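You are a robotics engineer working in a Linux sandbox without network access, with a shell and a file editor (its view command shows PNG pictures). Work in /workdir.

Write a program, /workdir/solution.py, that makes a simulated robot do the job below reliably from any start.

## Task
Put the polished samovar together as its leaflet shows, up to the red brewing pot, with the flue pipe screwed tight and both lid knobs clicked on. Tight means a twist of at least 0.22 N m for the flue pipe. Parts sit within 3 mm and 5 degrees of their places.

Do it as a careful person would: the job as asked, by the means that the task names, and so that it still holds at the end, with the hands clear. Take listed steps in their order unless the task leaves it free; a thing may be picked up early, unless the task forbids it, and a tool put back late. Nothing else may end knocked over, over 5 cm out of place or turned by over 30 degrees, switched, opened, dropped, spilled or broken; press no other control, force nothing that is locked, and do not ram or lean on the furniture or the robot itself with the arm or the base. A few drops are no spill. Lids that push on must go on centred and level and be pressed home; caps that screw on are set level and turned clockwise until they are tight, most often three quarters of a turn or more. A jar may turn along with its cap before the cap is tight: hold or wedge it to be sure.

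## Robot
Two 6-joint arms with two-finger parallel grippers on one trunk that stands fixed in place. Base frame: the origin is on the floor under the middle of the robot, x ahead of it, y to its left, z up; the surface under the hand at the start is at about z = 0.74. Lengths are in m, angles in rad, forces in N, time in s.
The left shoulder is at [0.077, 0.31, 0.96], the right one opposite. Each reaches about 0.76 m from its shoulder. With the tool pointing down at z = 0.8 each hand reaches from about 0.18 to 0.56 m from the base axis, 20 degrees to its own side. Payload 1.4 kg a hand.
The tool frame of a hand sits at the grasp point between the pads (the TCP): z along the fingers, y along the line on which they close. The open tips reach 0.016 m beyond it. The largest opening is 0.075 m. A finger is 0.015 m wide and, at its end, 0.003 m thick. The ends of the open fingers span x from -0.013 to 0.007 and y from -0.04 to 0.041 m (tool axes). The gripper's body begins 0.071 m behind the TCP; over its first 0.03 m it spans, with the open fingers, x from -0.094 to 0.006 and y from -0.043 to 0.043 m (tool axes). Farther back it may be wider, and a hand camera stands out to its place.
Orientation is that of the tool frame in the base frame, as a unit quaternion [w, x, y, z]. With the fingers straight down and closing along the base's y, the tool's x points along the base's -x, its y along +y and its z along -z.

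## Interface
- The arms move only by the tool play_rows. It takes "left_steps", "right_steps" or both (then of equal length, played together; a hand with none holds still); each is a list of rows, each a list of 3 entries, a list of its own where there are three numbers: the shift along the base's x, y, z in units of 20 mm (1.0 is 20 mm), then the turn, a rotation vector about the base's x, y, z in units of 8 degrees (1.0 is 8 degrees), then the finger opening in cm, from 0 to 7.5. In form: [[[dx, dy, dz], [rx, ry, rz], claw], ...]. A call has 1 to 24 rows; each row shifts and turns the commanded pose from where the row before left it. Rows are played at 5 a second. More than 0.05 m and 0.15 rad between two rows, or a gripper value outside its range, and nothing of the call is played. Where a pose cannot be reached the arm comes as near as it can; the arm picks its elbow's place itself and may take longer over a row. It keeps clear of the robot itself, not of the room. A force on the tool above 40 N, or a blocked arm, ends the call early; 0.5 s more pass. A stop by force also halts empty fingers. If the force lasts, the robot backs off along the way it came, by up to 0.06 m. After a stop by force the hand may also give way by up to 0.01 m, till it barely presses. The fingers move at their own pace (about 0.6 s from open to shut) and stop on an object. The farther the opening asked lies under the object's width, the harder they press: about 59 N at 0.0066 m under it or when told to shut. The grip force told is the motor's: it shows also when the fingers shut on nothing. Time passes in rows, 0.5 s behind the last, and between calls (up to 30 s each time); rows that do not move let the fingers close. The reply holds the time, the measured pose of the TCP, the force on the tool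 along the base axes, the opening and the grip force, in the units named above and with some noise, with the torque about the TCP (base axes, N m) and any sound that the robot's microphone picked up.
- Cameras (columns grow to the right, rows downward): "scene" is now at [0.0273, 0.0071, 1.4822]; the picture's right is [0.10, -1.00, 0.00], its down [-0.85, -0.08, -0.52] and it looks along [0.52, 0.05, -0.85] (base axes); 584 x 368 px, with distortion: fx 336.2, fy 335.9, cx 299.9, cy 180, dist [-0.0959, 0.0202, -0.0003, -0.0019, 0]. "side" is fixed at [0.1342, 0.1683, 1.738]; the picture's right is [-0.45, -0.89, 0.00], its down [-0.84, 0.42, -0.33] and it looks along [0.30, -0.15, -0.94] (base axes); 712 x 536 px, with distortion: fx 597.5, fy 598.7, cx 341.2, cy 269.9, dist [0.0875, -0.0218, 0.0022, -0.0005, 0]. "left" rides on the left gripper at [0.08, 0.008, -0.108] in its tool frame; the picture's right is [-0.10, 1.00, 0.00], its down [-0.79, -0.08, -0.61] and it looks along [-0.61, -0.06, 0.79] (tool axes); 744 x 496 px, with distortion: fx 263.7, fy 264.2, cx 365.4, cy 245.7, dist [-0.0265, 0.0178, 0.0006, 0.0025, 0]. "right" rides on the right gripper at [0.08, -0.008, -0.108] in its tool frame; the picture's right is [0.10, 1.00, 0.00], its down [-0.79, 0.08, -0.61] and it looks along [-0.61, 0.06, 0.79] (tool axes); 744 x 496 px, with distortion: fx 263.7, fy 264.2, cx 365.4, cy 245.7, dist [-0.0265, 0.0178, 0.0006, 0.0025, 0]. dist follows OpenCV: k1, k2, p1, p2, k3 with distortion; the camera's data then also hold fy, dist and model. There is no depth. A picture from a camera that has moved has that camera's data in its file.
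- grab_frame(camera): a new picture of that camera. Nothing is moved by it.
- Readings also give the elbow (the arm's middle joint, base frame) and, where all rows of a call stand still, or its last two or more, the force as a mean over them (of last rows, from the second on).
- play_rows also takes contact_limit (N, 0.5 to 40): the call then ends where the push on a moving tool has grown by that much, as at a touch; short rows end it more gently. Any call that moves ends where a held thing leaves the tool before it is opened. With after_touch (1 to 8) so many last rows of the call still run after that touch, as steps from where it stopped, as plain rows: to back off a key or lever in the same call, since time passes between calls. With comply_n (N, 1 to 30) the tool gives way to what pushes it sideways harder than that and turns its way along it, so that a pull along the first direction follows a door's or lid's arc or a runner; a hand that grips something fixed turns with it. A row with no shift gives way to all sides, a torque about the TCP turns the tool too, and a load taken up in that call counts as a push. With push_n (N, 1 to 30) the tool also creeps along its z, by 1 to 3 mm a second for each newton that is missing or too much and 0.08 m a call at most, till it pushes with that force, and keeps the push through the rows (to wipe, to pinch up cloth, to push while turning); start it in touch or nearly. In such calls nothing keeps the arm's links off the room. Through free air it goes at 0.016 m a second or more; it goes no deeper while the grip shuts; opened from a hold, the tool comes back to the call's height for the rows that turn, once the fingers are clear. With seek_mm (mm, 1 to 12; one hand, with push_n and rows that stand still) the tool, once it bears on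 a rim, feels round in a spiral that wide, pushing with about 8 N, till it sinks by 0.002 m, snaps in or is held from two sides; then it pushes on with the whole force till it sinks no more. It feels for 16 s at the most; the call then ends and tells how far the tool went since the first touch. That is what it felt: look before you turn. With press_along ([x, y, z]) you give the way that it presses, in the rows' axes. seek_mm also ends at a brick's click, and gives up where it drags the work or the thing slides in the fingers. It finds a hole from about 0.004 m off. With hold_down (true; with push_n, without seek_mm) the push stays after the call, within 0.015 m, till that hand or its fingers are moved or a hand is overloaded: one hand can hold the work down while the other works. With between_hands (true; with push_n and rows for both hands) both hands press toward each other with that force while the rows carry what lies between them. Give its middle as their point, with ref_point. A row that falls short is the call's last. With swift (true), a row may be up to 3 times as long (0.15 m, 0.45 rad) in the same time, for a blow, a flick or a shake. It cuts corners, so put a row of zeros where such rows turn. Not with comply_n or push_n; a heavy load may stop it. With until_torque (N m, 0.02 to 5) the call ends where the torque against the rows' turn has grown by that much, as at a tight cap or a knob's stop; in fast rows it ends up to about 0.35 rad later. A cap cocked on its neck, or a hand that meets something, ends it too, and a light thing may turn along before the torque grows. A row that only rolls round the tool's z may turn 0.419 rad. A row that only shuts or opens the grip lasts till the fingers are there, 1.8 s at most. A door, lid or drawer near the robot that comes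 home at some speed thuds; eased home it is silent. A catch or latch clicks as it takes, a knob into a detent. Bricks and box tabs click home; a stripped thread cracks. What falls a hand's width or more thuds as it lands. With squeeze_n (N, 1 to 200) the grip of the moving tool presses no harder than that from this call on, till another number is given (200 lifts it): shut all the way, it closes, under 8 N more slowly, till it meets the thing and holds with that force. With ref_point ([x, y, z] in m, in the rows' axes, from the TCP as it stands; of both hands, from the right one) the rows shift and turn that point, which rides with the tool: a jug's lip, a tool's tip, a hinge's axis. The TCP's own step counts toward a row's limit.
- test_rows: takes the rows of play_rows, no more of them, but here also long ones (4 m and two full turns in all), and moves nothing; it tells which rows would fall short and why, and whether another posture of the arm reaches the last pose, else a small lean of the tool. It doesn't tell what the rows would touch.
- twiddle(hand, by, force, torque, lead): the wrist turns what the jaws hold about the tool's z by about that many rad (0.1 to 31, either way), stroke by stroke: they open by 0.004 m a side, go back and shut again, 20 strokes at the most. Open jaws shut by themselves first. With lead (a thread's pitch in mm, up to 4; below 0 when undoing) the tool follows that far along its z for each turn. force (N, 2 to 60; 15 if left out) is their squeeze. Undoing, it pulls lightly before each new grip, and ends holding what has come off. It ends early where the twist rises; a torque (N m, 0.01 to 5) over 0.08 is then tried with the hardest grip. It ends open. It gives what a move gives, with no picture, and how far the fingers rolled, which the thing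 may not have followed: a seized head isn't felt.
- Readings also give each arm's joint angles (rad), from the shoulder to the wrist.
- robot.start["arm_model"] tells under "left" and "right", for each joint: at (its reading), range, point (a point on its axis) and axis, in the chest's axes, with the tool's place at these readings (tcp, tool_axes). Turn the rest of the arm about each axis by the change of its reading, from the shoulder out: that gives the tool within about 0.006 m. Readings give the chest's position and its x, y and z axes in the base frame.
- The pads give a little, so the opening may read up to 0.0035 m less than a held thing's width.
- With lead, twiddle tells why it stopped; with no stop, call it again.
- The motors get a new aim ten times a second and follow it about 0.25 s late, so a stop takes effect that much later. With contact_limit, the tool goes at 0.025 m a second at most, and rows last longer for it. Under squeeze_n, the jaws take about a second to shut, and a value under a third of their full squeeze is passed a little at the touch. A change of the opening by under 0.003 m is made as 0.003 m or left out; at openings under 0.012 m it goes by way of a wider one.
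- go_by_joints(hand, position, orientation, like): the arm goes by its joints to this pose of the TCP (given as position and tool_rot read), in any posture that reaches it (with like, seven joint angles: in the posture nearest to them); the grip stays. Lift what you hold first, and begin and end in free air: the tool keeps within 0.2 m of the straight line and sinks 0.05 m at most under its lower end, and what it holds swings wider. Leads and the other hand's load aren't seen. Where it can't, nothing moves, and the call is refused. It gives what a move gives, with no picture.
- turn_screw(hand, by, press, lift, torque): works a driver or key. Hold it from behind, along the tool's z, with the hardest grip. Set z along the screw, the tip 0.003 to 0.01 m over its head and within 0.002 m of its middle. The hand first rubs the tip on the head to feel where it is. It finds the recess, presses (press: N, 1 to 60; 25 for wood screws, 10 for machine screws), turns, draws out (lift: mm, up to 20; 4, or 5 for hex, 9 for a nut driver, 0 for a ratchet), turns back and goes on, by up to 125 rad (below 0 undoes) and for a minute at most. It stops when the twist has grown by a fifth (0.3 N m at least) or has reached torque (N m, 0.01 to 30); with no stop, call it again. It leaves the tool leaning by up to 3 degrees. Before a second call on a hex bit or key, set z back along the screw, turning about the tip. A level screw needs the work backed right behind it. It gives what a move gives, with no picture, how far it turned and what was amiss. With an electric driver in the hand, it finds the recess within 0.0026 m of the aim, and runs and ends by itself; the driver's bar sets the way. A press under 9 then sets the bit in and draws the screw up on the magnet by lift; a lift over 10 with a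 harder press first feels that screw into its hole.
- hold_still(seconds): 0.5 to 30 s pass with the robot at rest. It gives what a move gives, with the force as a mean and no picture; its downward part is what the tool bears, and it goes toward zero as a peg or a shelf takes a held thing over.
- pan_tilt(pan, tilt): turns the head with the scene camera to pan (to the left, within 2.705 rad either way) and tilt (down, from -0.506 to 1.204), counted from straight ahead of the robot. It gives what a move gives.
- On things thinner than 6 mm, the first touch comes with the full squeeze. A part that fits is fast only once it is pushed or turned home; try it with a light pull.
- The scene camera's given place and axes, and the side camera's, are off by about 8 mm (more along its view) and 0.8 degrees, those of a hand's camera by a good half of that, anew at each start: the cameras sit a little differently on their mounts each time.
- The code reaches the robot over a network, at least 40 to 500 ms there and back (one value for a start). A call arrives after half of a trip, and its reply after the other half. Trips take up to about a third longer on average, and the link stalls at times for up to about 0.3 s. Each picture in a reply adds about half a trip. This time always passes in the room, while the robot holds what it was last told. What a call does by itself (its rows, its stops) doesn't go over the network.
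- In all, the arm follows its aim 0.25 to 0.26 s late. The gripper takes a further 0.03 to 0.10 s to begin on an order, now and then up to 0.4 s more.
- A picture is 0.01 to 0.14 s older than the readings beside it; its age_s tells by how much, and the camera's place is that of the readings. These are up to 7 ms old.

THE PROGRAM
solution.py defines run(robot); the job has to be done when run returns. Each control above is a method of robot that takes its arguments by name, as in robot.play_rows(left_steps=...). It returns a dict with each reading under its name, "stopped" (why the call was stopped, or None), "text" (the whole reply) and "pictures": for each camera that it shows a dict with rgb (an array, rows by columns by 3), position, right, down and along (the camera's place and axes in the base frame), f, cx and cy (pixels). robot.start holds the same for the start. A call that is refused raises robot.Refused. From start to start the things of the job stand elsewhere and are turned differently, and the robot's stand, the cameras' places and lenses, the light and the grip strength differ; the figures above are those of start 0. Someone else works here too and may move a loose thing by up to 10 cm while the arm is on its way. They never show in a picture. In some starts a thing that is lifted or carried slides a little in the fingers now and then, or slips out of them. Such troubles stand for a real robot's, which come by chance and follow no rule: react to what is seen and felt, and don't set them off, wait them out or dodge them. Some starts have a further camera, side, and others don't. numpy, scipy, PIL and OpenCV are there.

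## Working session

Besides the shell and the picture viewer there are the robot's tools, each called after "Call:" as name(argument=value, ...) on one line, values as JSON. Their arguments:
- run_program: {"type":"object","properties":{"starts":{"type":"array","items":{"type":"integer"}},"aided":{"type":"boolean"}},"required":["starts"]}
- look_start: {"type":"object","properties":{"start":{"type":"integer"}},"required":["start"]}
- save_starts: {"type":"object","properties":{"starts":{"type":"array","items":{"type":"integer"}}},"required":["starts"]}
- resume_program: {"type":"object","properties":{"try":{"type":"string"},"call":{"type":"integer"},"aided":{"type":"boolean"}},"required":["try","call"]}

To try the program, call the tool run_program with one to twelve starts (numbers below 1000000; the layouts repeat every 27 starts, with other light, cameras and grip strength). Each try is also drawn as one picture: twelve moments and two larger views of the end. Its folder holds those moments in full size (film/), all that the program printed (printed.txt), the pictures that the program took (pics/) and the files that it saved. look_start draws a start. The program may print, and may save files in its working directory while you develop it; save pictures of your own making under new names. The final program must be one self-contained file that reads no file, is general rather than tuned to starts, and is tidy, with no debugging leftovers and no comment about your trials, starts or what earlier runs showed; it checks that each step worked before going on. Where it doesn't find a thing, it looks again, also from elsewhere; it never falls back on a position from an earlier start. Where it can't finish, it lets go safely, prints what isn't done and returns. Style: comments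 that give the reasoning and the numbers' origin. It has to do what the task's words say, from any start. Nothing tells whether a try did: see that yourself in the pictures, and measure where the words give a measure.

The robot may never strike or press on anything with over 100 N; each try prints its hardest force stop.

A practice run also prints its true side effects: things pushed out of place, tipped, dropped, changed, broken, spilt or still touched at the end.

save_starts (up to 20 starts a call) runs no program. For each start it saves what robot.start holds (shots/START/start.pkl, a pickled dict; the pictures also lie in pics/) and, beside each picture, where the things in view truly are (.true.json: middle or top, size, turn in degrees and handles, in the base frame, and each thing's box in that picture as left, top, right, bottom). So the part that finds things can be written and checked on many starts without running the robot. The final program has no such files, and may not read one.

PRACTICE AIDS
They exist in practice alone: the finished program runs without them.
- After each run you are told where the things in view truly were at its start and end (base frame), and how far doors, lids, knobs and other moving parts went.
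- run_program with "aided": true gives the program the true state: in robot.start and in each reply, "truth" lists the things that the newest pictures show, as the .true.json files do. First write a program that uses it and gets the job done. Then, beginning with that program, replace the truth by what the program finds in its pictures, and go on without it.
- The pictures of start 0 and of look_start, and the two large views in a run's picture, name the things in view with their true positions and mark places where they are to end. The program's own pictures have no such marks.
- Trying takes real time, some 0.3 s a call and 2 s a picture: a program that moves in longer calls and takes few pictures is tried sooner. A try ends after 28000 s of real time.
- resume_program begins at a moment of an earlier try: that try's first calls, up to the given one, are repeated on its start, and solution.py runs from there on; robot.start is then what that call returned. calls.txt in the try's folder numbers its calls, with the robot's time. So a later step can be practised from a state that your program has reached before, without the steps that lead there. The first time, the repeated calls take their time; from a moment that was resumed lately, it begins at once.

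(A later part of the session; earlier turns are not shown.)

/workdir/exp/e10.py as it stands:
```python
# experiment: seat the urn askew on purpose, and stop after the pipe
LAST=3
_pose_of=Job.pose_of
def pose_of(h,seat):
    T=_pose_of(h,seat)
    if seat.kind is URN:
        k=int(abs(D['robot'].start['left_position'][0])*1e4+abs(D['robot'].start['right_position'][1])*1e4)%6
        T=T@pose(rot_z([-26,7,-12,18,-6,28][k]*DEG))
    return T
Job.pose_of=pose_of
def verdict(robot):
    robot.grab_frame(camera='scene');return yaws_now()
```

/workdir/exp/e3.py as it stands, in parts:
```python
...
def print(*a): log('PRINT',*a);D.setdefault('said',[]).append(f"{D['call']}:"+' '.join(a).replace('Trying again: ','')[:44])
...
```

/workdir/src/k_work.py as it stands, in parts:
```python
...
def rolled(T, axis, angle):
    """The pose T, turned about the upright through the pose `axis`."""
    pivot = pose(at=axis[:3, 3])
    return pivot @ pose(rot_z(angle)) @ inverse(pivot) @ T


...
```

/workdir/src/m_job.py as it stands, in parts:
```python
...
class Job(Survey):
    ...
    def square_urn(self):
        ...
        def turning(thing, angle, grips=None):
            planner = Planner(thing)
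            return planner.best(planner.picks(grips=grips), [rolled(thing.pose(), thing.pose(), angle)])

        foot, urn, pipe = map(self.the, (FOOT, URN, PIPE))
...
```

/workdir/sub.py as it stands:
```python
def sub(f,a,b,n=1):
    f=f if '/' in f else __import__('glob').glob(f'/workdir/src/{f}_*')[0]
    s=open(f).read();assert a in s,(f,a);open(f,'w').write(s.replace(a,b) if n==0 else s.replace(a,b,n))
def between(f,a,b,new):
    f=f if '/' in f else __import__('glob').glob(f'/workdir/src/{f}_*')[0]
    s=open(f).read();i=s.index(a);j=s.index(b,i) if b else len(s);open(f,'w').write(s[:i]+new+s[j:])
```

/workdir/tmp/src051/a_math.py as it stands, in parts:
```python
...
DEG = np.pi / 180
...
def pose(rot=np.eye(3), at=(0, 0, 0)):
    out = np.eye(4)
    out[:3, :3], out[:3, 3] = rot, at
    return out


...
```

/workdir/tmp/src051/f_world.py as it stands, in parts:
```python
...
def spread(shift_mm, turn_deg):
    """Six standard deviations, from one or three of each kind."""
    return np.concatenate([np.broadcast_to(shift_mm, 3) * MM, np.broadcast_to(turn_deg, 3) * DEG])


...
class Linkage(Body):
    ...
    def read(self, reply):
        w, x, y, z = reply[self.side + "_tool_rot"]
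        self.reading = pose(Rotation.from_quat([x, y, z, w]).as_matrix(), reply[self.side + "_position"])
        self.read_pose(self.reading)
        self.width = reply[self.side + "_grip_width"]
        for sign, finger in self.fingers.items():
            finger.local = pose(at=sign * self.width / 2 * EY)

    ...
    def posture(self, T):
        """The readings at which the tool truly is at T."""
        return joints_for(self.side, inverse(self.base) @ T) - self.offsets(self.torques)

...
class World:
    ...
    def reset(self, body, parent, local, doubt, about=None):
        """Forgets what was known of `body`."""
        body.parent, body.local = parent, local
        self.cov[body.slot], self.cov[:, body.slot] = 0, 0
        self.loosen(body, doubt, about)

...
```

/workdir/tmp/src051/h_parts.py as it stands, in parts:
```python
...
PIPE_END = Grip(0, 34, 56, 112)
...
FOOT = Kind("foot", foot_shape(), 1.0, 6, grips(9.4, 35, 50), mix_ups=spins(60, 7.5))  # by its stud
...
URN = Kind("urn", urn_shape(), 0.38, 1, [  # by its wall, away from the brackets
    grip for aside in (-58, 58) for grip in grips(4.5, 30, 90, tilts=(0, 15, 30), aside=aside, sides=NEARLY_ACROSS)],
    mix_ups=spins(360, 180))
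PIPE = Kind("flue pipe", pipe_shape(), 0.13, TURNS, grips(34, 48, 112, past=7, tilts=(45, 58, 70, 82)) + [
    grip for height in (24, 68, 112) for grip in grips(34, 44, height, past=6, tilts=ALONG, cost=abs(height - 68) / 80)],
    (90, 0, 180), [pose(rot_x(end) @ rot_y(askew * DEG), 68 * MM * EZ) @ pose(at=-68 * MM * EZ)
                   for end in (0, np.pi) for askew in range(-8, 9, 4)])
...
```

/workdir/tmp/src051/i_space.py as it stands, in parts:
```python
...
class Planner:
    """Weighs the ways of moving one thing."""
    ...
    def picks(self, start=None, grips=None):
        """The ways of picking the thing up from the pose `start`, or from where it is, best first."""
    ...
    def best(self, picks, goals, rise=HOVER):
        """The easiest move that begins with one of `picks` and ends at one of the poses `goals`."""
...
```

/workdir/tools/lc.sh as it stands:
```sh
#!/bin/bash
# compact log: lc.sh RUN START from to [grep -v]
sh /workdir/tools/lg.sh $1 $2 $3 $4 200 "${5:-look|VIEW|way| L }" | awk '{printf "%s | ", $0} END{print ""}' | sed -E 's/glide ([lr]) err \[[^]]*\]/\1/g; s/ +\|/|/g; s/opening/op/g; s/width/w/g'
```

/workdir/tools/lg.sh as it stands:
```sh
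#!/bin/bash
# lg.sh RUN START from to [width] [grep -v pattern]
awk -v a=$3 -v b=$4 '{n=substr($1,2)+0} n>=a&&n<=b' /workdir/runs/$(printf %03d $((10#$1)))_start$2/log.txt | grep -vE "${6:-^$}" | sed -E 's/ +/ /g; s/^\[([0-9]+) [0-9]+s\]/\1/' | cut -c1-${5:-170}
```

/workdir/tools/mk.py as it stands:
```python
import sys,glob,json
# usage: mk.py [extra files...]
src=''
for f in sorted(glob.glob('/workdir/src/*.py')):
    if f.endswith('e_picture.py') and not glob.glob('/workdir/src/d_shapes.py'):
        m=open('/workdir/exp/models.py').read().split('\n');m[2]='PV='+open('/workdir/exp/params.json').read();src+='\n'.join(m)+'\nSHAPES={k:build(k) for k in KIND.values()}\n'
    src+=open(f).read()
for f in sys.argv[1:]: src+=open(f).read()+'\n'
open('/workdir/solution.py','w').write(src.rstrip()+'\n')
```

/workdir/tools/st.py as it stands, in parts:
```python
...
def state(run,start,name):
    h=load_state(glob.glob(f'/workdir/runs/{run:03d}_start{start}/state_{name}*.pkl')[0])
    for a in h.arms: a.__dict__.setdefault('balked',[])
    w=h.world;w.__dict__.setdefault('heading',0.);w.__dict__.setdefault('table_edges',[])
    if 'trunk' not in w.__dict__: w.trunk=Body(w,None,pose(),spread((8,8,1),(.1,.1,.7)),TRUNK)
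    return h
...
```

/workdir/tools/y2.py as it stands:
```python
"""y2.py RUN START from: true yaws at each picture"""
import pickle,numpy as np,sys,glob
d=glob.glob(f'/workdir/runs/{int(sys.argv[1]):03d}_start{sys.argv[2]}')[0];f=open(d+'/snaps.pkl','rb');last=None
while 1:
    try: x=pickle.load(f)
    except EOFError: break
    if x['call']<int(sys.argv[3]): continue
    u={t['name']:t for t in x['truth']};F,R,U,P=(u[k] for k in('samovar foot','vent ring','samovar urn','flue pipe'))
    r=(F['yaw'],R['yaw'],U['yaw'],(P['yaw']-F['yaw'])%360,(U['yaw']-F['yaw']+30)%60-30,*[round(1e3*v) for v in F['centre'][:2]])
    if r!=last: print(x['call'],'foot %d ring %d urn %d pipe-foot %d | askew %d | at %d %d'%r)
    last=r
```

Call:
run_program(starts=[7,2,17,15,4,30], aided=true)

```text
start 7: the program ran to its end; ended at 1456 s after 815 calls; force stops 0; side effects: none; picture: runs/052_start7/film.png
truly, at the start (base frame, m): samovar foot middle [0.498, 0.124, 0.776], turned 86.0 degrees; vent ring middle [0.583, 0.382, 0.752], turned 4.0 degrees; samovar urn middle [0.424, 0.389, 0.796], turned -9.0 degrees; tap key middle [0.296, 0.202, 0.767], turned 127.0 degrees; samovar handle middle [0.579, -0.059, 0.757], turned -92.0 degrees; samovar handle middle [0.577, -0.119, 0.757], turned -92.0 degrees; samovar lid middle [0.44, -0.015, 0.753], turned -90.0 degrees; samovar crown middle [0.321, 0.029, 0.754], turned -126.0 degrees; red brewing pot middle [0.394, -0.137, 0.769], turned 0.0 degrees; brewing pot lid middle [0.283, -0.228, 0.754], turned 140.0 degrees; flue pipe middle [0.61, 0.29, 0.757], turned 74.0 degrees; lid knob middle [0.359, 0.115, 0.749], turned 24.0 degrees; lid knob middle [0.323, -0.044, 0.749], turned -18.0 degrees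; large gear middle [0.315, 0.755, 0.764], turned -90.0 degrees; gear cover middle [0.425, 0.72, 0.754], turned -90.0 degrees; paddle beater middle [0.555, 0.65, 0.809], turned -90.0 degrees
truly, at the end (base frame, m): samovar foot middle [0.331, 0.066, 0.776], turned 69.0 degrees; vent ring middle [0.33, 0.065, 0.782], turned -83.0 degrees; samovar urn middle [0.308, 0.046, 0.843], turned -51.0 degrees; tap key middle [0.296, 0.202, 0.767], turned 127.0 degrees; samovar handle middle [0.579, -0.059, 0.757], turned -92.0 degrees; samovar handle middle [0.577, -0.119, 0.757], turned -92.0 degrees; samovar lid middle [0.306, 0.312, 0.753], turned 180.0 degrees; samovar crown middle [0.285, 0.527, 0.754], turned -36.0 degrees; red brewing pot middle [0.394, -0.137, 0.769], turned 0.0 degrees; brewing pot lid middle [0.283, -0.228, 0.754], turned 140.0 degrees; flue pipe middle [0.331, 0.066, 0.866], turned -65.0 degrees; lid knob middle [0.372, 0.217, 0.749], turned 54.0 degrees; lid knob middle [0.323, -0.044, 0.749], turned -18.0 degrees; large gear middle [0.315, 0.755, 0.764], turned -90.0 degrees; gear cover middle [0.425, 0.72, 0.754], turned -90.0 degrees
urn-foot 0 pipe -134 cpu 67 ["askew 28.6/['28']", "askew 0.7/['0']", '661:the urn had turned on the foot', "askew 11.6/['9']", "askew -2.2/['-2']", "askew -0.6/['0']", '774:the urn had turned on the foot', "askew -1.3/['0']"]

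start 2: the program ran to its end; ended at 716 s after 458 calls; force stops 0; side effects: none; picture: runs/052_start2/film.png
truly, at the start (base frame, m): samovar foot middle [0.458, 0.075, 0.776], turned -159.0 degrees; vent ring middle [0.616, 0.136, 0.752], turned 127.0 degrees; samovar urn middle [0.415, 0.338, 0.796], turned -75.0 degrees; tap key middle [0.666, 0.05, 0.767], turned 163.0 degrees; samovar handle middle [0.628, -0.144, 0.757], turned -97.0 degrees; samovar handle middle [0.62, -0.203, 0.757], turned -97.0 degrees; samovar lid middle [0.494, -0.148, 0.753], turned -92.0 degrees; samovar crown middle [0.311, -0.011, 0.754], turned -118.0 degrees; red brewing pot middle [0.344, -0.146, 0.769], turned -59.0 degrees; brewing pot lid middle [0.41, -0.255, 0.754], turned 90.0 degrees; flue pipe middle [0.626, 0.308, 0.757], turned -10.0 degrees; lid knob middle [0.606, 0.035, 0.749], turned -149.0 degrees; lid knob middle [0.336, 0.179, 0.749], turned -113.0 degrees; polishing holder middle [0.628, -0.143, 0.753], turned -97.0 degrees
truly, at the end (base frame, m): samovar foot middle [0.348, 0.031, 0.776], turned -163.0 degrees; vent ring middle [0.348, 0.03, 0.782], turned 101.0 degrees; samovar urn middle [0.326, 0.011, 0.843], turned -48.0 degrees; tap key middle [0.666, 0.05, 0.767], turned 163.0 degrees; samovar handle middle [0.628, -0.144, 0.757], turned -97.0 degrees; samovar handle middle [0.62, -0.203, 0.757], turned -97.0 degrees; samovar lid middle [0.494, -0.148, 0.753], turned -92.0 degrees; samovar crown middle [0.324, 0.456, 0.754], turned 1.0 degrees; red brewing pot middle [0.344, -0.146, 0.769], turned -59.0 degrees; brewing pot lid middle [0.41, -0.255, 0.754], turned 90.0 degrees; flue pipe middle [0.348, 0.031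, 0.866], turned -138.0 degrees; lid knob middle [0.606, 0.035, 0.749], turned -149.0 degrees; lid knob middle [0.336, 0.179, 0.749], turned -113.0 degrees; large gear middle [0.365, 0.705, 0.764], turned -90.0 degrees
urn-foot -5 pipe 25 cpu 42 ["askew -4.5/['-5']", '454:The urn stays turned by -4 degrees from the ']

start 17: the program ran to its end; ended at 989 s after 589 calls; force stops 0; side effects: none; picture: runs/052_start17/film.png
truly, at the start (base frame, m): samovar foot middle [0.481, 0.158, 0.776], turned -76.0 degrees; vent ring middle [0.238, 0.313, 0.752], turned 18.0 degrees; samovar urn middle [0.45, 0.482, 0.796], turned 75.0 degrees; tap key middle [0.61, 0.187, 0.767], turned 94.0 degrees; samovar handle middle [0.555, -0.036, 0.757], turned -104.0 degrees; samovar handle middle [0.541, -0.095, 0.757], turned -104.0 degrees; samovar lid middle [0.412, -0.005, 0.753], turned -90.0 degrees; samovar crown middle [0.266, -0.012, 0.754], turned 108.0 degrees; red brewing pot middle [0.335, -0.183, 0.769], turned -134.0 degrees; brewing pot lid middle [0.628, -0.19, 0.754], turned -79.0 degrees; flue pipe middle [0.337, 0.161, 0.757], turned -53.0 degrees; lid knob middle [0.383, 0.319, 0.749], turned -115.0 degrees; lid knob middle [0.583, 0.232, 0.749], turned 2.0 degrees; polishing holder middle [0.556, -0.036, 0.753], turned -104.0 degrees
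truly, at the end (base frame, m): samovar foot middle [0.335, 0.024, 0.776], turned -104.0 degrees; vent ring middle [0.334, 0.024, 0.782], turned 46.0 degrees; samovar urn middle [0.313, 0.003, 0.843], turned -44.0 degrees; tap key middle [0.61, 0.187, 0.767], turned 94.0 degrees; samovar handle middle [0.555, -0.036, 0.757], turned -104.0 degrees; samovar handle middle [0.541, -0.095, 0.757], turned -104.0 degrees; samovar lid middle [0.387, 0.277, 0.753], turned -91.0 degrees; samovar crown middle [0.282, 0.546, 0.754], turned -132.0 degrees; red brewing pot middle [0.335, -0.183, 0.769], turned -134.0 degrees; brewing pot lid middle [0.628, -0.19, 0.754], turned -79.0 degrees; flue pipe middle [0.335, 0.024, 0.866], turned -40.0 degrees; lid knob middle [0.367, 0.372, 0.749], turned -115.0 degrees; lid knob middle [0.583, 0.232, 0.749], turned 2.0 degrees; large gear middle [0.315, 0.755, 0.764], turned -90.0 degrees; gear cover middle [0.425, 0.72, 0.754], turned -90.0 degrees
urn-foot 0 pipe 64 cpu 53 ['36:the lid knob is not where it was seen', "askew 17.7/['18']", "askew -0.2/['0']", '552:the urn had turned on the foot', "askew 0.3/['0']"]

start 15: the program ran to its end; ended at 596 s after 445 calls; force stops 0; side effects: none; picture: runs/052_start15/film.png
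truly, at the start (base frame, m): samovar foot middle [0.492, 0.221, 0.776], turned -84.0 degrees; vent ring middle [0.352, 0.363, 0.752], turned -68.0 degrees; samovar urn middle [0.534, 0.485, 0.796], turned 138.0 degrees; tap key middle [0.331, 0.225, 0.767], turned 98.0 degrees; samovar handle middle [0.6, 0.011, 0.757], turned -74.0 degrees; samovar handle middle [0.617, -0.046, 0.757], turned -74.0 degrees; samovar lid middle [0.449, 0.016, 0.753], turned 169.0 degrees; samovar crown middle [0.486, -0.184, 0.754], turned -140.0 degrees; red brewing pot middle [0.36, -0.123, 0.769], turned 5.0 degrees; brewing pot lid middle [0.599, -0.19, 0.754], turned -114.0 degrees; flue pipe middle [0.643, 0.256, 0.757], turned 113.0 degrees; lid knob middle [0.38, 0.268, 0.749], turned -16.0 degrees; lid knob middle [0.632, 0.16, 0.749], turned 31.0 degrees; polishing holder middle [0.6, 0.012, 0.753], turned -74.0 degrees
truly, at the end (base frame, m): samovar foot middle [0.346, 0.028, 0.776], turned -132.0 degrees; vent ring middle [0.345, 0.028, 0.782], turned -127.0 degrees; samovar urn middle [0.321, 0.046, 0.843], turned -126.0 degrees; tap key middle [0.331, 0.225, 0.767], turned 98.0 degrees; samovar handle middle [0.6, 0.011, 0.757], turned -74.0 degrees; samovar handle middle [0.617, -0.046, 0.757], turned -74.0 degrees; samovar lid middle [0.35, 0.557, 0.753], turned -120.0 degrees; samovar crown middle [0.486, -0.184, 0.754], turned -140.0 degrees; red brewing pot middle [0.36, -0.123, 0.769], turned 5.0 degrees; brewing pot lid middle [0.599, -0.19, 0.754], turned -114.0 degrees; flue pipe middle [0.346, 0.028, 0.866], turned -139.0 degrees; lid knob middle [0.38, 0.268, 0.749], turned -16.0 degrees; lid knob middle [0.632, 0.16, 0.749], turned 31.0 degrees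; large gear middle [0.365, 0.805, 0.764], turned -90.0 degrees
urn-foot 6 pipe -7 cpu 40 ["askew 5.9/['6']", '441:The urn stays turned by 6 degrees from the f']

start 4: the program ran to its end; ended at 812 s after 572 calls; force stops 0; side effects: none; picture: runs/052_start4/film.png
truly, at the start (base frame, m): samovar foot middle [0.453, -0.009, 0.776], turned -92.0 degrees; vent ring middle [0.312, -0.005, 0.752], turned 21.0 degrees; samovar urn middle [0.45, 0.284, 0.796], turned -156.0 degrees; tap key middle [0.555, 0.013, 0.767], turned -128.0 degrees; samovar handle middle [0.565, -0.223, 0.757], turned -93.0 degrees; samovar handle middle [0.562, -0.283, 0.757], turned -93.0 degrees; samovar lid middle [0.427, -0.156, 0.753], turned -80.0 degrees; samovar crown middle [0.295, -0.094, 0.754], turned 77.0 degrees; red brewing pot middle [0.268, -0.258, 0.769], turned 138.0 degrees; brewing pot lid middle [0.477, -0.323, 0.754], turned -145.0 degrees; flue pipe middle [0.442, 0.105, 0.757], turned 3.0 degrees; lid knob middle [0.281, 0.181, 0.749], turned -43.0 degrees; lid knob middle [0.606, -0.053, 0.749], turned -31.0 degrees; polishing holder middle [0.565, -0.222, 0.753], turned -93.0 degrees
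truly, at the end (base frame, m): samovar foot middle [0.341, 0.015, 0.776], turned -101.0 degrees; vent ring middle [0.341, 0.015, 0.782], turned 26.0 degrees; samovar urn middle [0.323, -0.006, 0.843], turned -41.0 degrees; tap key middle [0.555, 0.013, 0.767], turned -128.0 degrees; samovar handle middle [0.565, -0.223, 0.757], turned -93.0 degrees; samovar handle middle [0.562, -0.283, 0.757], turned -93.0 degrees; samovar lid middle [0.427, -0.156, 0.753], turned -80.0 degrees; samovar crown middle [0.378, -0.384, 0.754], turned 46.0 degrees; red brewing pot middle [0.268, -0.258, 0.769], turned 138.0 degrees; brewing pot lid middle [0.477, -0.323, 0.754], turned -145.0 degrees; flue pipe middle [0.341, 0.015, 0.866], turned -9.0 degrees; lid knob middle [0.281, 0.181, 0.749], turned -43.0 degrees; lid knob middle [0.606, -0.053, 0.749], turned -31.0 degrees; large gear middle [0.315, 0.605, 0.764], turned -90.0 degrees; gear cover middle [0.425, 0.57, 0.754], turned -90.0 degrees
urn-foot 0 pipe 92 cpu 50 ["askew -12.3/['-13']", "askew -0.9/['0']", '528:the urn had turned on the foot', "askew -0.0/['0']"]

start 30: the program ran to its end; ended at 1079 s after 754 calls; force stops 0; side effects: none; picture: runs/052_start30/film.png
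truly, at the start (base frame, m): samovar foot middle [0.481, 0.178, 0.776], turned 138.0 degrees; vent ring middle [0.337, 0.138, 0.752], turned 67.0 degrees; samovar urn middle [0.371, 0.367, 0.796], turned -13.0 degrees; tap key middle [0.385, 0.067, 0.767], turned -4.0 degrees; samovar handle middle [0.684, 0.186, 0.757], turned -40.0 degrees; samovar handle middle [0.729, 0.147, 0.757], turned -40.0 degrees; samovar lid middle [0.599, 0.081, 0.753], turned -50.0 degrees; samovar crown middle [0.447, 0.023, 0.754], turned -45.0 degrees; red brewing pot middle [0.566, -0.116, 0.769], turned -24.0 degrees; brewing pot lid middle [0.685, 0.007, 0.754], turned 112.0 degrees; flue pipe middle [0.221, 0.24, 0.757], turned -71.0 degrees; lid knob middle [0.542, 0.321, 0.749], turned -94.0 degrees; lid knob middle [0.527, 0.429, 0.749], turned 122.0 degrees; polishing holder middle [0.683, 0.186, 0.753], turned -40.0 degrees
truly, at the end (base frame, m): samovar foot middle [0.373, 0.11, 0.776], turned 106.0 degrees; vent ring middle [0.372, 0.111, 0.782], turned 55.0 degrees; samovar urn middle [0.347, 0.125, 0.843], turned -118.0 degrees; tap key middle [0.321, 0.225, 0.767], turned 30.0 degrees; samovar handle middle [0.684, 0.186, 0.757], turned -40.0 degrees; samovar handle middle [0.729, 0.147, 0.757], turned -40.0 degrees; samovar lid middle [0.599, 0.081, 0.753], turned -50.0 degrees; samovar crown middle [0.364, 0.544, 0.754], turned 16.0 degrees; red brewing pot middle [0.566, -0.116, 0.769], turned -24.0 degrees; brewing pot lid middle [0.685, 0.007, 0.754], turned 112.0 degrees; flue pipe middle [0.373, 0.11, 0.866], turned 105.0 degrees; lid knob middle [0.542, 0.321, 0.749], turned -94.0 degrees; lid knob middle [0.527, 0.429, 0.749], turned 122.0 degrees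; paddle beater middle [0.216, 0.64, 0.809], turned -45.0 degrees; beater holder middle [0.188, 0.668, 0.792], turned -45.0 degrees; gear cover middle [0.074, 0.597, 0.754], turned -45.0 degrees
urn-foot 16 pipe -1 cpu 61 ['260:the right hand falls short', "askew 14.9/['15']", '613:the urn had turned on the foot', "askew 15.0/['16']", '667:the urn had turned on the foot', "askew 15.1/['16']", '723:the urn had turned on the foot', "askew 15.0/['16']", '749:The urn stays turned by 15 degrees from the ']
```

```bash
cd /workdir && export OMP_NUM_THREADS=1; sh tools/lc.sh 52 30 570 668 | cut -c1-3500; python tools/y2.py 52 30 560; sh tools/lg.sh 52 30 250 265 250; cat tools/st.py | head -20
```

```text
570 l z 792.2 [-1.4, 0.2, 15.1] 0.64| 571 bear 2 z 793.8 [-0.3, 0.6, 1.4]| 576 op 56.0 w 55.5 0.2| 577 l z 960.8 [-0.5, 0.8, -2.7]| 582 ASKEW 14.9 true urn-foot 15 pipe -3| 597 op 24.0 w 33.2 50.6| 598 bear 15 z 796.8 [0.4, -0.8, 14.7]| 599 l z 795.7 [-2.2, 3.2, 12.1] -0.38| 600 l z 794.8 [-1.8, 1.1, 14.7] -0.21| 601 l z 793.6 [-2.5, 0.9, 13.0] -0.03| 602 l z 793.2 [-3.4, 2.2, 12.5] -0.6| 603 l z 791.3 [-3.0, 1.5, 16.0] -0.63| 604 l z 789.0 [-1.9, 0.7, 18.2] -0.37| 605 l z 785.6 [-1.7, -0.1, 20.1] -0.13| 606 l z 785.3 [-0.8, 1.4, 15.1] -0.03| 607 l z 785.1 [-2.6, 1.9, 12.7] -0.44| 608 bear 2 z 786.7 [0.1, -1.4, 2.1]| 608 SLACKENED False| 611 op 56.0 w 55.5 0.2| 612 l z 953.2 [-1.9, 1.6, -1.6]| 613 PRINT Trying again: the urn had turned on the foot| 615 op 56.0 w 55.5 0.1| 616 l z 994.5 [-4.6, 3.0, -1.9]| 628 op 24.0 w 32.5 50.5| 629 l z 797.0 [4.1, -4.2, 7.0] 0.58| 630 bear 2 z 796.8 [-2.3, 0.1, 0.9]| 634 op 56.0 w 55.5 0.1| 635 l z 961.1 [0.5, 0.6, -1.1]| 640 ASKEW 15.0 true urn-foot 16 pipe -2| 653 op 24.0 w 32.5 49.9| 654 bear 15 z 796.6 [1.1, -0.6, 15.0]| 655 l z 796.5 [0.8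, -1.4, 13.3] -0.47| 656 l z 795.8 [1.8, -0.3, 15.7] -0.72| 657 l z 794.1 [1.4, -1.0, 15.6] -0.5| 658 l z 791.3 [0.8, -0.2, 15.7] -0.3| 659 l z 790.9 [2.0, -1.0, 13.2] -0.06| 660 l z 790.7 [3.1, -1.3, 15.0] -0.46| 661 l z 788.6 [1.8, -0.3, 19.3] -0.66| 662 bear 2 z 790.6 [-2.3, 0.6, 0.2]| 662 SLACKENED False| 665 op 56.0 w 55.8 0.0| 666 l z 956.5 [0.8, -1.1, -1.5]| 667 PRINT Trying again: the urn had turned on the foot| 
562 foot 114 ring 63 urn -110 pipe-foot 21 | askew 16 | at 375 110
572 foot 115 ring 63 urn -110 pipe-foot 357 | askew 15 | at 375 110
613 foot 115 ring 63 urn -110 pipe-foot 358 | askew 15 | at 375 110
631 foot 110 ring 59 urn -114 pipe-foot 358 | askew 16 | at 374 111
686 foot 109 ring 58 urn -115 pipe-foot 358 | askew 16 | at 374 111
723 foot 109 ring 58 urn -115 pipe-foot 359 | askew 16 | at 374 111
740 foot 106 ring 55 urn -118 pipe-foot 359 | askew 16 | at 373 110
252 opening 30.0 width 30.1 0.1
253 glide l err [ 0.3 -0.7 0.8] z 933.1 [1.7, -2.3, -1.5] 
255 look lr pipe70 key72 pot65 hold68 | foot q73 d0.2,0.0 [375.7 110.2 740.1] t0.0 true [373. 109.] [740. 812.] t0 y119.0 | urn q71 d2.9,0.5 [376.1 110.2 787.8] t0.1 true [348. 121.] [787. 899.] t0 y-114.0
255 SITS urn [-0.1 0.4 0.8 -0. -0.1 0. ]
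255 SITS urn [-0.1 0.4 0.8 -0. -0.1 0. ]
255 === STATE 3pipe cpu 32
256 look s urn74 pipe69 foot81 pot68 lid81 key77
256 MOVE pipe right cost 13.0 tilt 43 w 34 from [223.6 240.9] to [349. 358.9 757. ]
256 way l 1 [ 1.3 -0.1 1.8 1.2 0. 0. ]
258 way r 3 [ 1.2 0.8 1.5 0.1 -0.5 -0.5]
259 TEXT right hand out of reach, approached as far as the arm can: row 21 (row 21: the arm would meet the robot's body; short by 0.024 m and 0.0 rad)
260 PRINT Trying again: the right hand falls short
262 opening 44.0 width 44.0 0.0
263 glide r err [-0.3 -1. -1.6] z 919.0 [0.0, 3.5, -2.0] 
264 look s pipe77 hold75 pot69 lid76 crow74 hand63 hand60 cap79 knob81
264 MOVE pipe right cost 12.9 tilt 43 w 34 from [223.6 240.9] to [349. 358.9 757. ]
264 way r 1 [ 1.2 0.8 1.5 0.1 -0.5 -0.5]
"""exec this to get load_state and a plan drawing"""
import os,sys;os.environ['OMP_NUM_THREADS']=os.environ['OPENBLAS_NUM_THREADS']='1';os.makedirs('/workdir/tmp/st',exist_ok=True);os.chdir('/workdir/tmp/st')
exec(compile(open('/workdir/solution.py').read(),'/workdir/solution.py','exec'));print=_print
import glob
def state(run,start,name):
    h=load_state(glob.glob(f'/workdir/runs/{run:03d}_start{start}/state_{name}*.pkl')[0])
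    for a in h.arms: a.__dict__.setdefault('balked',[])
    w=h.world;w.__dict__.setdefault('heading',0.);w.__dict__.setdefault('table_edges',[])
    if 'trunk' not in w.__dict__: w.trunk=Body(w,None,pose(),spread((8,8,1),(.1,.1,.7)),TRUNK)
    return h
def plan(h,extra=(),out='/workdir/tmp/a.png'):
    im=np.full((640,1000,3),255,np.uint8)
    for P,c in [(TRUNK.skin,(0,0,0))]+[(P,(0,200,0)) for P in h.world.clutter]+[(P,(255,200,200)) for P in h.ghost]+[(t.skin(),(0,120,220)) for t in h.world.things if t.found]+[(P,(200,0,200)) for P in extra]:
        im[np.clip(640-P[:,0]*700,0,639).astype(int),np.clip(630-P[:,1]*700,0,999).astype(int)]=c
    for o,e in getattr(h.world,'table_edges',[]): cv2.line(im,*[(int(630-y*700),int(640-x*700)) for x,y in (o*e+s*np.array([-o[1],o[0]]) for s in(-1,1))],(120,120,120))
    cv2.imwrite(out,im);return im
```

```bash
cd /workdir && export OMP_NUM_THREADS=1; sh tools/lc.sh 52 30 545 572 | cut -c1-2500; python tools/y2.py 52 30 440 | head -12; for s in 7 17 4 2 15; do echo == $s; grep -B9 -E "bear 2 " runs/052_start$s/log.txt | grep -E "glide . err.*\] +-?[0-9]|bear 2" | sed -E 's/.*\] +(-?[0-9.]+) *(dw.*)?$/\1/; s/.*bear 2.*/|/' | tr '\n' ' '; echo; done
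```

```text
545 l z 796.2 [-2.3, 3.6, 2.3] 0.09| 546 l z 796.2 [3.7, 0.2, 7.1] 0.08| 547 l z 796.2 [2.5, 0.0, 7.0] 0.09| 548 l z 796.1 [0.4, 4.1, 3.8] 0.08| 549 l z 796.2 [5.1, -0.3, 5.6] 0.08| 550 l z 796.2 [4.6, 1.6, 4.7] 0.08| 551 l z 796.0 [5.8, 0.5, 5.7] 0.28| 552 l z 794.9 [3.2, 0.2, 11.4] 0.33| 553 l z 794.1 [3.4, 1.1, 12.0] 0.25| 554 l z 793.6 [4.4, 1.4, 14.3] 0.02| 555 l z 793.1 [3.2, 1.4, 11.9] -0.05| 556 l z 793.0 [3.2, -0.3, 12.1] 0.38| 559 op 56.0 w 55.5 0.1| 565 op 0.0 w 33.2 51.0| 566 l z 794.9 [-1.6, -1.5, 12.9] 0.31| 567 l z 793.9 [-3.8, 0.6, 13.8] 0.25| 568 l z 792.9 [0.1, 1.0, 16.0] -0.01| 569 l z 792.5 [-1.9, 1.2, 16.2] 0.35| 570 l z 792.2 [-1.4, 0.2, 15.1] 0.64| 571 bear 2 z 793.8 [-0.3, 0.6, 1.4]| 
447 foot 119 ring 67 urn -114 pipe-foot 236 | askew 7 | at 373 109
485 foot 119 ring 67 urn -114 pipe-foot 8 | askew 7 | at 373 109
523 foot 119 ring 67 urn -114 pipe-foot 137 | askew 7 | at 373 109
562 foot 114 ring 63 urn -110 pipe-foot 21 | askew 16 | at 375 110
572 foot 115 ring 63 urn -110 pipe-foot 357 | askew 15 | at 375 110
613 foot 115 ring 63 urn -110 pipe-foot 358 | askew 15 | at 375 110
631 foot 110 ring 59 urn -114 pipe-foot 358 | askew 16 | at 374 111
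686 foot 109 ring 58 urn -115 pipe-foot 358 | askew 16 | at 374 111
723 foot 109 ring 58 urn -115 pipe-foot 359 | askew 16 | at 374 111
740 foot 106 ring 55 urn -118 pipe-foot 359 | askew 16 | at 373 110
== 7
0.32 0.47 | -0.1 -0.3 -0.12 -0.1 -0.1 -0.07 | -0.01 0.05 0.08 0.13 0.26 0.08 0.34 0.38 0.6 | -0.43 -0.25 -0.35 -0.33 -0.24 -0.11 -0.11 -0.12 -0.11 | 0.09 0.22 0.33 0.43 0.45 0.33 0.03 0.29 0.59 | 
== 17
0.11 0.08 0.09 0.09 0.12 0.24 0.29 0.33 0.5 | -0.04 -0.43 -0.2 -0.11 -0.05 -0.09 -0.11 -0.1 | 0.05 0.07 0.14 0.23 0.35 0.48 | 
== 4
0.06 0.08 0.09 0.03 0.08 0.1 0.18 0.41 0.6 | -0.25 -0.29 -0.14 -0.08 -0.07 -0.04 | 0.06 0.06 0.21 0.21 0.48 | 
== 2
0.05 0.08 0.03 0.09 0.17 0.42 0.19 0.45 0.6 | 
== 15
0.09 0.11 0.08 0.1 0.08 0.08 0.27 0.4 0.48 | 
```

```bash
cd /workdir && export OMP_NUM_THREADS=1; cat > tmp/t1.py <<'E'
exec(open('/workdir/tools/st.py').read())
for s in (2,15):
    h=state(52,s,'3pipe');foot,urn,pipe=map(h.the,(FOOT,URN,PIPE))
    h.world.reset(pipe,foot,pose(at=[0,0,.058]),spread(1,1))
    p=Planner(urn);print(s,'urn picks',len(p.picks()),[bool(p.best(p.picks(),[rolled(urn.pose(),urn.pose(),a*DEG)])) for a in (-6,6)])
    p=Planner(pipe);P=p.picks(grips=[PIPE_END])
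    print([(m.arm.side[0],round(m.cost,1),round(m.arm.posture(pipe.pose()@m.tool)[5],2)) for m in P])
    print([(a,round(p.best(P,[rolled(pipe.pose(),pipe.pose(),a)]).cost,1)) for a in (.7,1.,1.3)])
print(len(PIPE_END.tools))
E
python tmp/t1.py; sed -n 1,60p src/h_parts.py
```

```text
2 urn picks 72 [True, True]
[('l', np.float64(1.1), np.float64(-1.72)), ('l', np.float64(1.1), np.float64(1.73)), ('l', np.float64(1.1), np.float64(-1.46)), ('l', np.float64(1.1), np.float64(1.47)), ('l', np.float64(1.2), np.float64(-1.2)), ('l', np.float64(1.3), np.float64(1.21))]
[(0.7, np.float64(2.4)), (1.0, inf), (1.3, inf)]
15 urn picks 75 [True, True]
[('l', np.float64(1.1), np.float64(-1.69)), ('l', np.float64(1.1), np.float64(1.77)), ('l', np.float64(1.1), np.float64(-1.43)), ('l', np.float64(1.2), np.float64(1.5)), ('l', np.float64(1.3), np.float64(-1.17)), ('l', np.float64(1.3), np.float64(-1.96)), ('l', np.float64(1.3), np.float64(1.25)), ('r', np.float64(1.6), np.float64(1.97))]
[(0.7, np.float64(2.4)), (1.0, inf), (1.3, inf)]
24
# ----------------------------------------------------------------------------
# The parts, and the ways in which each can be held
# ----------------------------------------------------------------------------

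TURNS = 24  # directions round a part's axis that are tried
PAD = np.array([-1, 0, 7]) * MM  # the middle of a fingertip's pad, in the tool's frame
TIP_CORNERS = np.array([[6.4, 0, 15.4], [-5, 0, 15.4]]) * MM


def turned(T, steps):
    return T @ pose(rot_z(2 * np.pi * steps / TURNS))


class Grip:
    """A way of holding a part; lengths in mm, angles in degrees. The fingers close along the part's y
    and are tilted about it by `tilt`, camera down. On a part that stands their tips end at `height`.
    On one that lies they cross its axis at `height` and end `past` beyond it. The pads may be `aside` of the
    axis, or stay `short` of it. `sides` are the steps by which the grip may be turned round the part; fingers
    that come `askew` turn the part as they shut."""

    def __init__(self, tilt, width, opening, height, past=None, aside=0, short=0, sides=range(TURNS), askew=0, cost=0,
                 axes=np.eye(3)):
        rot = rot_y(-tilt * DEG) @ DOWN
        corners = (TIP_CORNERS - PAD) @ rot.T / MM
        pad = ((-np.sign(tilt) * short, aside, height - corners[:, 2].min()) if past is None
               else (np.sign(tilt) * (past - (np.sign(tilt) * corners[:, 0]).max()), aside, height))
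        self.tools = [turned(pose(), side) @ pose(axes) @ pose(rot, np.array(pad) * MM - rot @ PAD) for side in sides]
        self.askew = pose(rot_z(askew * DEG))
        self.width, self.opening, self.cost = width * MM, opening * MM, cost + abs(askew) / 12


def grips(*size, tilts=(-30, -15, 0, 12, 24, 34, 41, 47, 52), **options):
    return [Grip(tilt, *size, **options) for tilt in tilts]


ACROSS = (0, TURNS // 2)
NEARLY_ACROSS = [side + step for side in ACROSS for step in range(-3, 4)]
ALONG = [square + tilt for square in (-90, 90) for tilt in (-35, -18, 0, 15, 28, 38, 43, 47)]
UPENDED = (-160, -145, -133, 120, 135, 150, 180)
PIPE_END = Grip(0, 34, 56, 112)
KNOB_SIDES = grips(18, 30, 3.5) + grips(18, 30, 13, past=5, tilts=ALONG, cost=2)
KEY_BOW = [  # by its faces, or by its edges
    *(grip for askew in (0, -15, 15, -30, 30) for grip in grips(4.5, 34, 28, sides=ACROSS, askew=askew)),
    *grips(31.4, 48, 27, sides=(6, 18), cost=1), *grips(31.4, 48, 27, sides=(5, 7, 17, 19), cost=3)]


@dataclasses.dataclass(eq=False)
class Kind:
    name: str
    shape: Shape
    kg: float = 0
    fold: int = TURNS  # how often it looks the same in a full turn
    grips: list = ()
    rests: tuple = (0,)  # the tilts about its x (degrees) in which it can lie on the table, the usual one first
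    mix_ups: list = (pose(),)  # the ways round that are hard to tell apart from afar

    def on_table(self, T, x=0.0, y=0.0):
        """The pose, turned as T, in which it rests on the table with its middle at (x, y)."""
        middle, lowest = apply(T, self.shape.centre), apply(T, self.shape.skin)[:, 2].min()
        return shifted(T, [x - middle[0], y - middle[1], TABLE_Z - lowest])
```

```bash
cd /workdir && export OMP_NUM_THREADS=1 && python - <<'E'
from sub import *
sub('m','''            return planner.best(planner.picks(grips=grips), [rolled(thing.pose(), thing.pose(), angle)])
''','''            return planner.best(planner.picks(grips=grips), [rolled(thing.pose(), thing.pose(), angle)], rise=0)
''')
E
grep -v "^LAST=3\|def verdict\|return yaws_now" exp/e10.py > exp/e12.py; cat exp/e12.py; python tools/mk.py exp/dev.py exp/e3.py exp/e12.py; sed -i 's/rolled(pipe.pose(),pipe.pose(),a)\])/rolled(pipe.pose(),pipe.pose(),a)],0)/' tmp/t1.py; python tmp/t1.py | cut -c1-200
```

```text
# experiment: seat the urn askew on purpose, and stop after the pipe
_pose_of=Job.pose_of
def pose_of(h,seat):
    T=_pose_of(h,seat)
    if seat.kind is URN:
        k=int(abs(D['robot'].start['left_position'][0])*1e4+abs(D['robot'].start['right_position'][1])*1e4)%6
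        T=T@pose(rot_z([-26,7,-12,18,-6,28][k]*DEG))
    return T
Job.pose_of=pose_of
2 urn picks 72 [True, True]
[('l', np.float64(1.1), np.float64(-1.72)), ('l', np.float64(1.1), np.float64(1.73)), ('l', np.float64(1.1), np.float64(-1.46)), ('l', np.float64(1.1), np.float64(1.47)), ('l', np.float64(1.2), np.flo
[(0.7, np.float64(1.8)), (1.0, np.float64(1.9)), (1.3, np.float64(2.0))]
15 urn picks 75 [True, True]
[('l', np.float64(1.1), np.float64(-1.69)), ('l', np.float64(1.1), np.float64(1.77)), ('l', np.float64(1.1), np.float64(-1.43)), ('l', np.float64(1.2), np.float64(1.5)), ('l', np.float64(1.3), np.floa
[(0.7, np.float64(1.8)), (1.0, np.float64(1.9)), (1.3, np.float64(2.1))]
24
```

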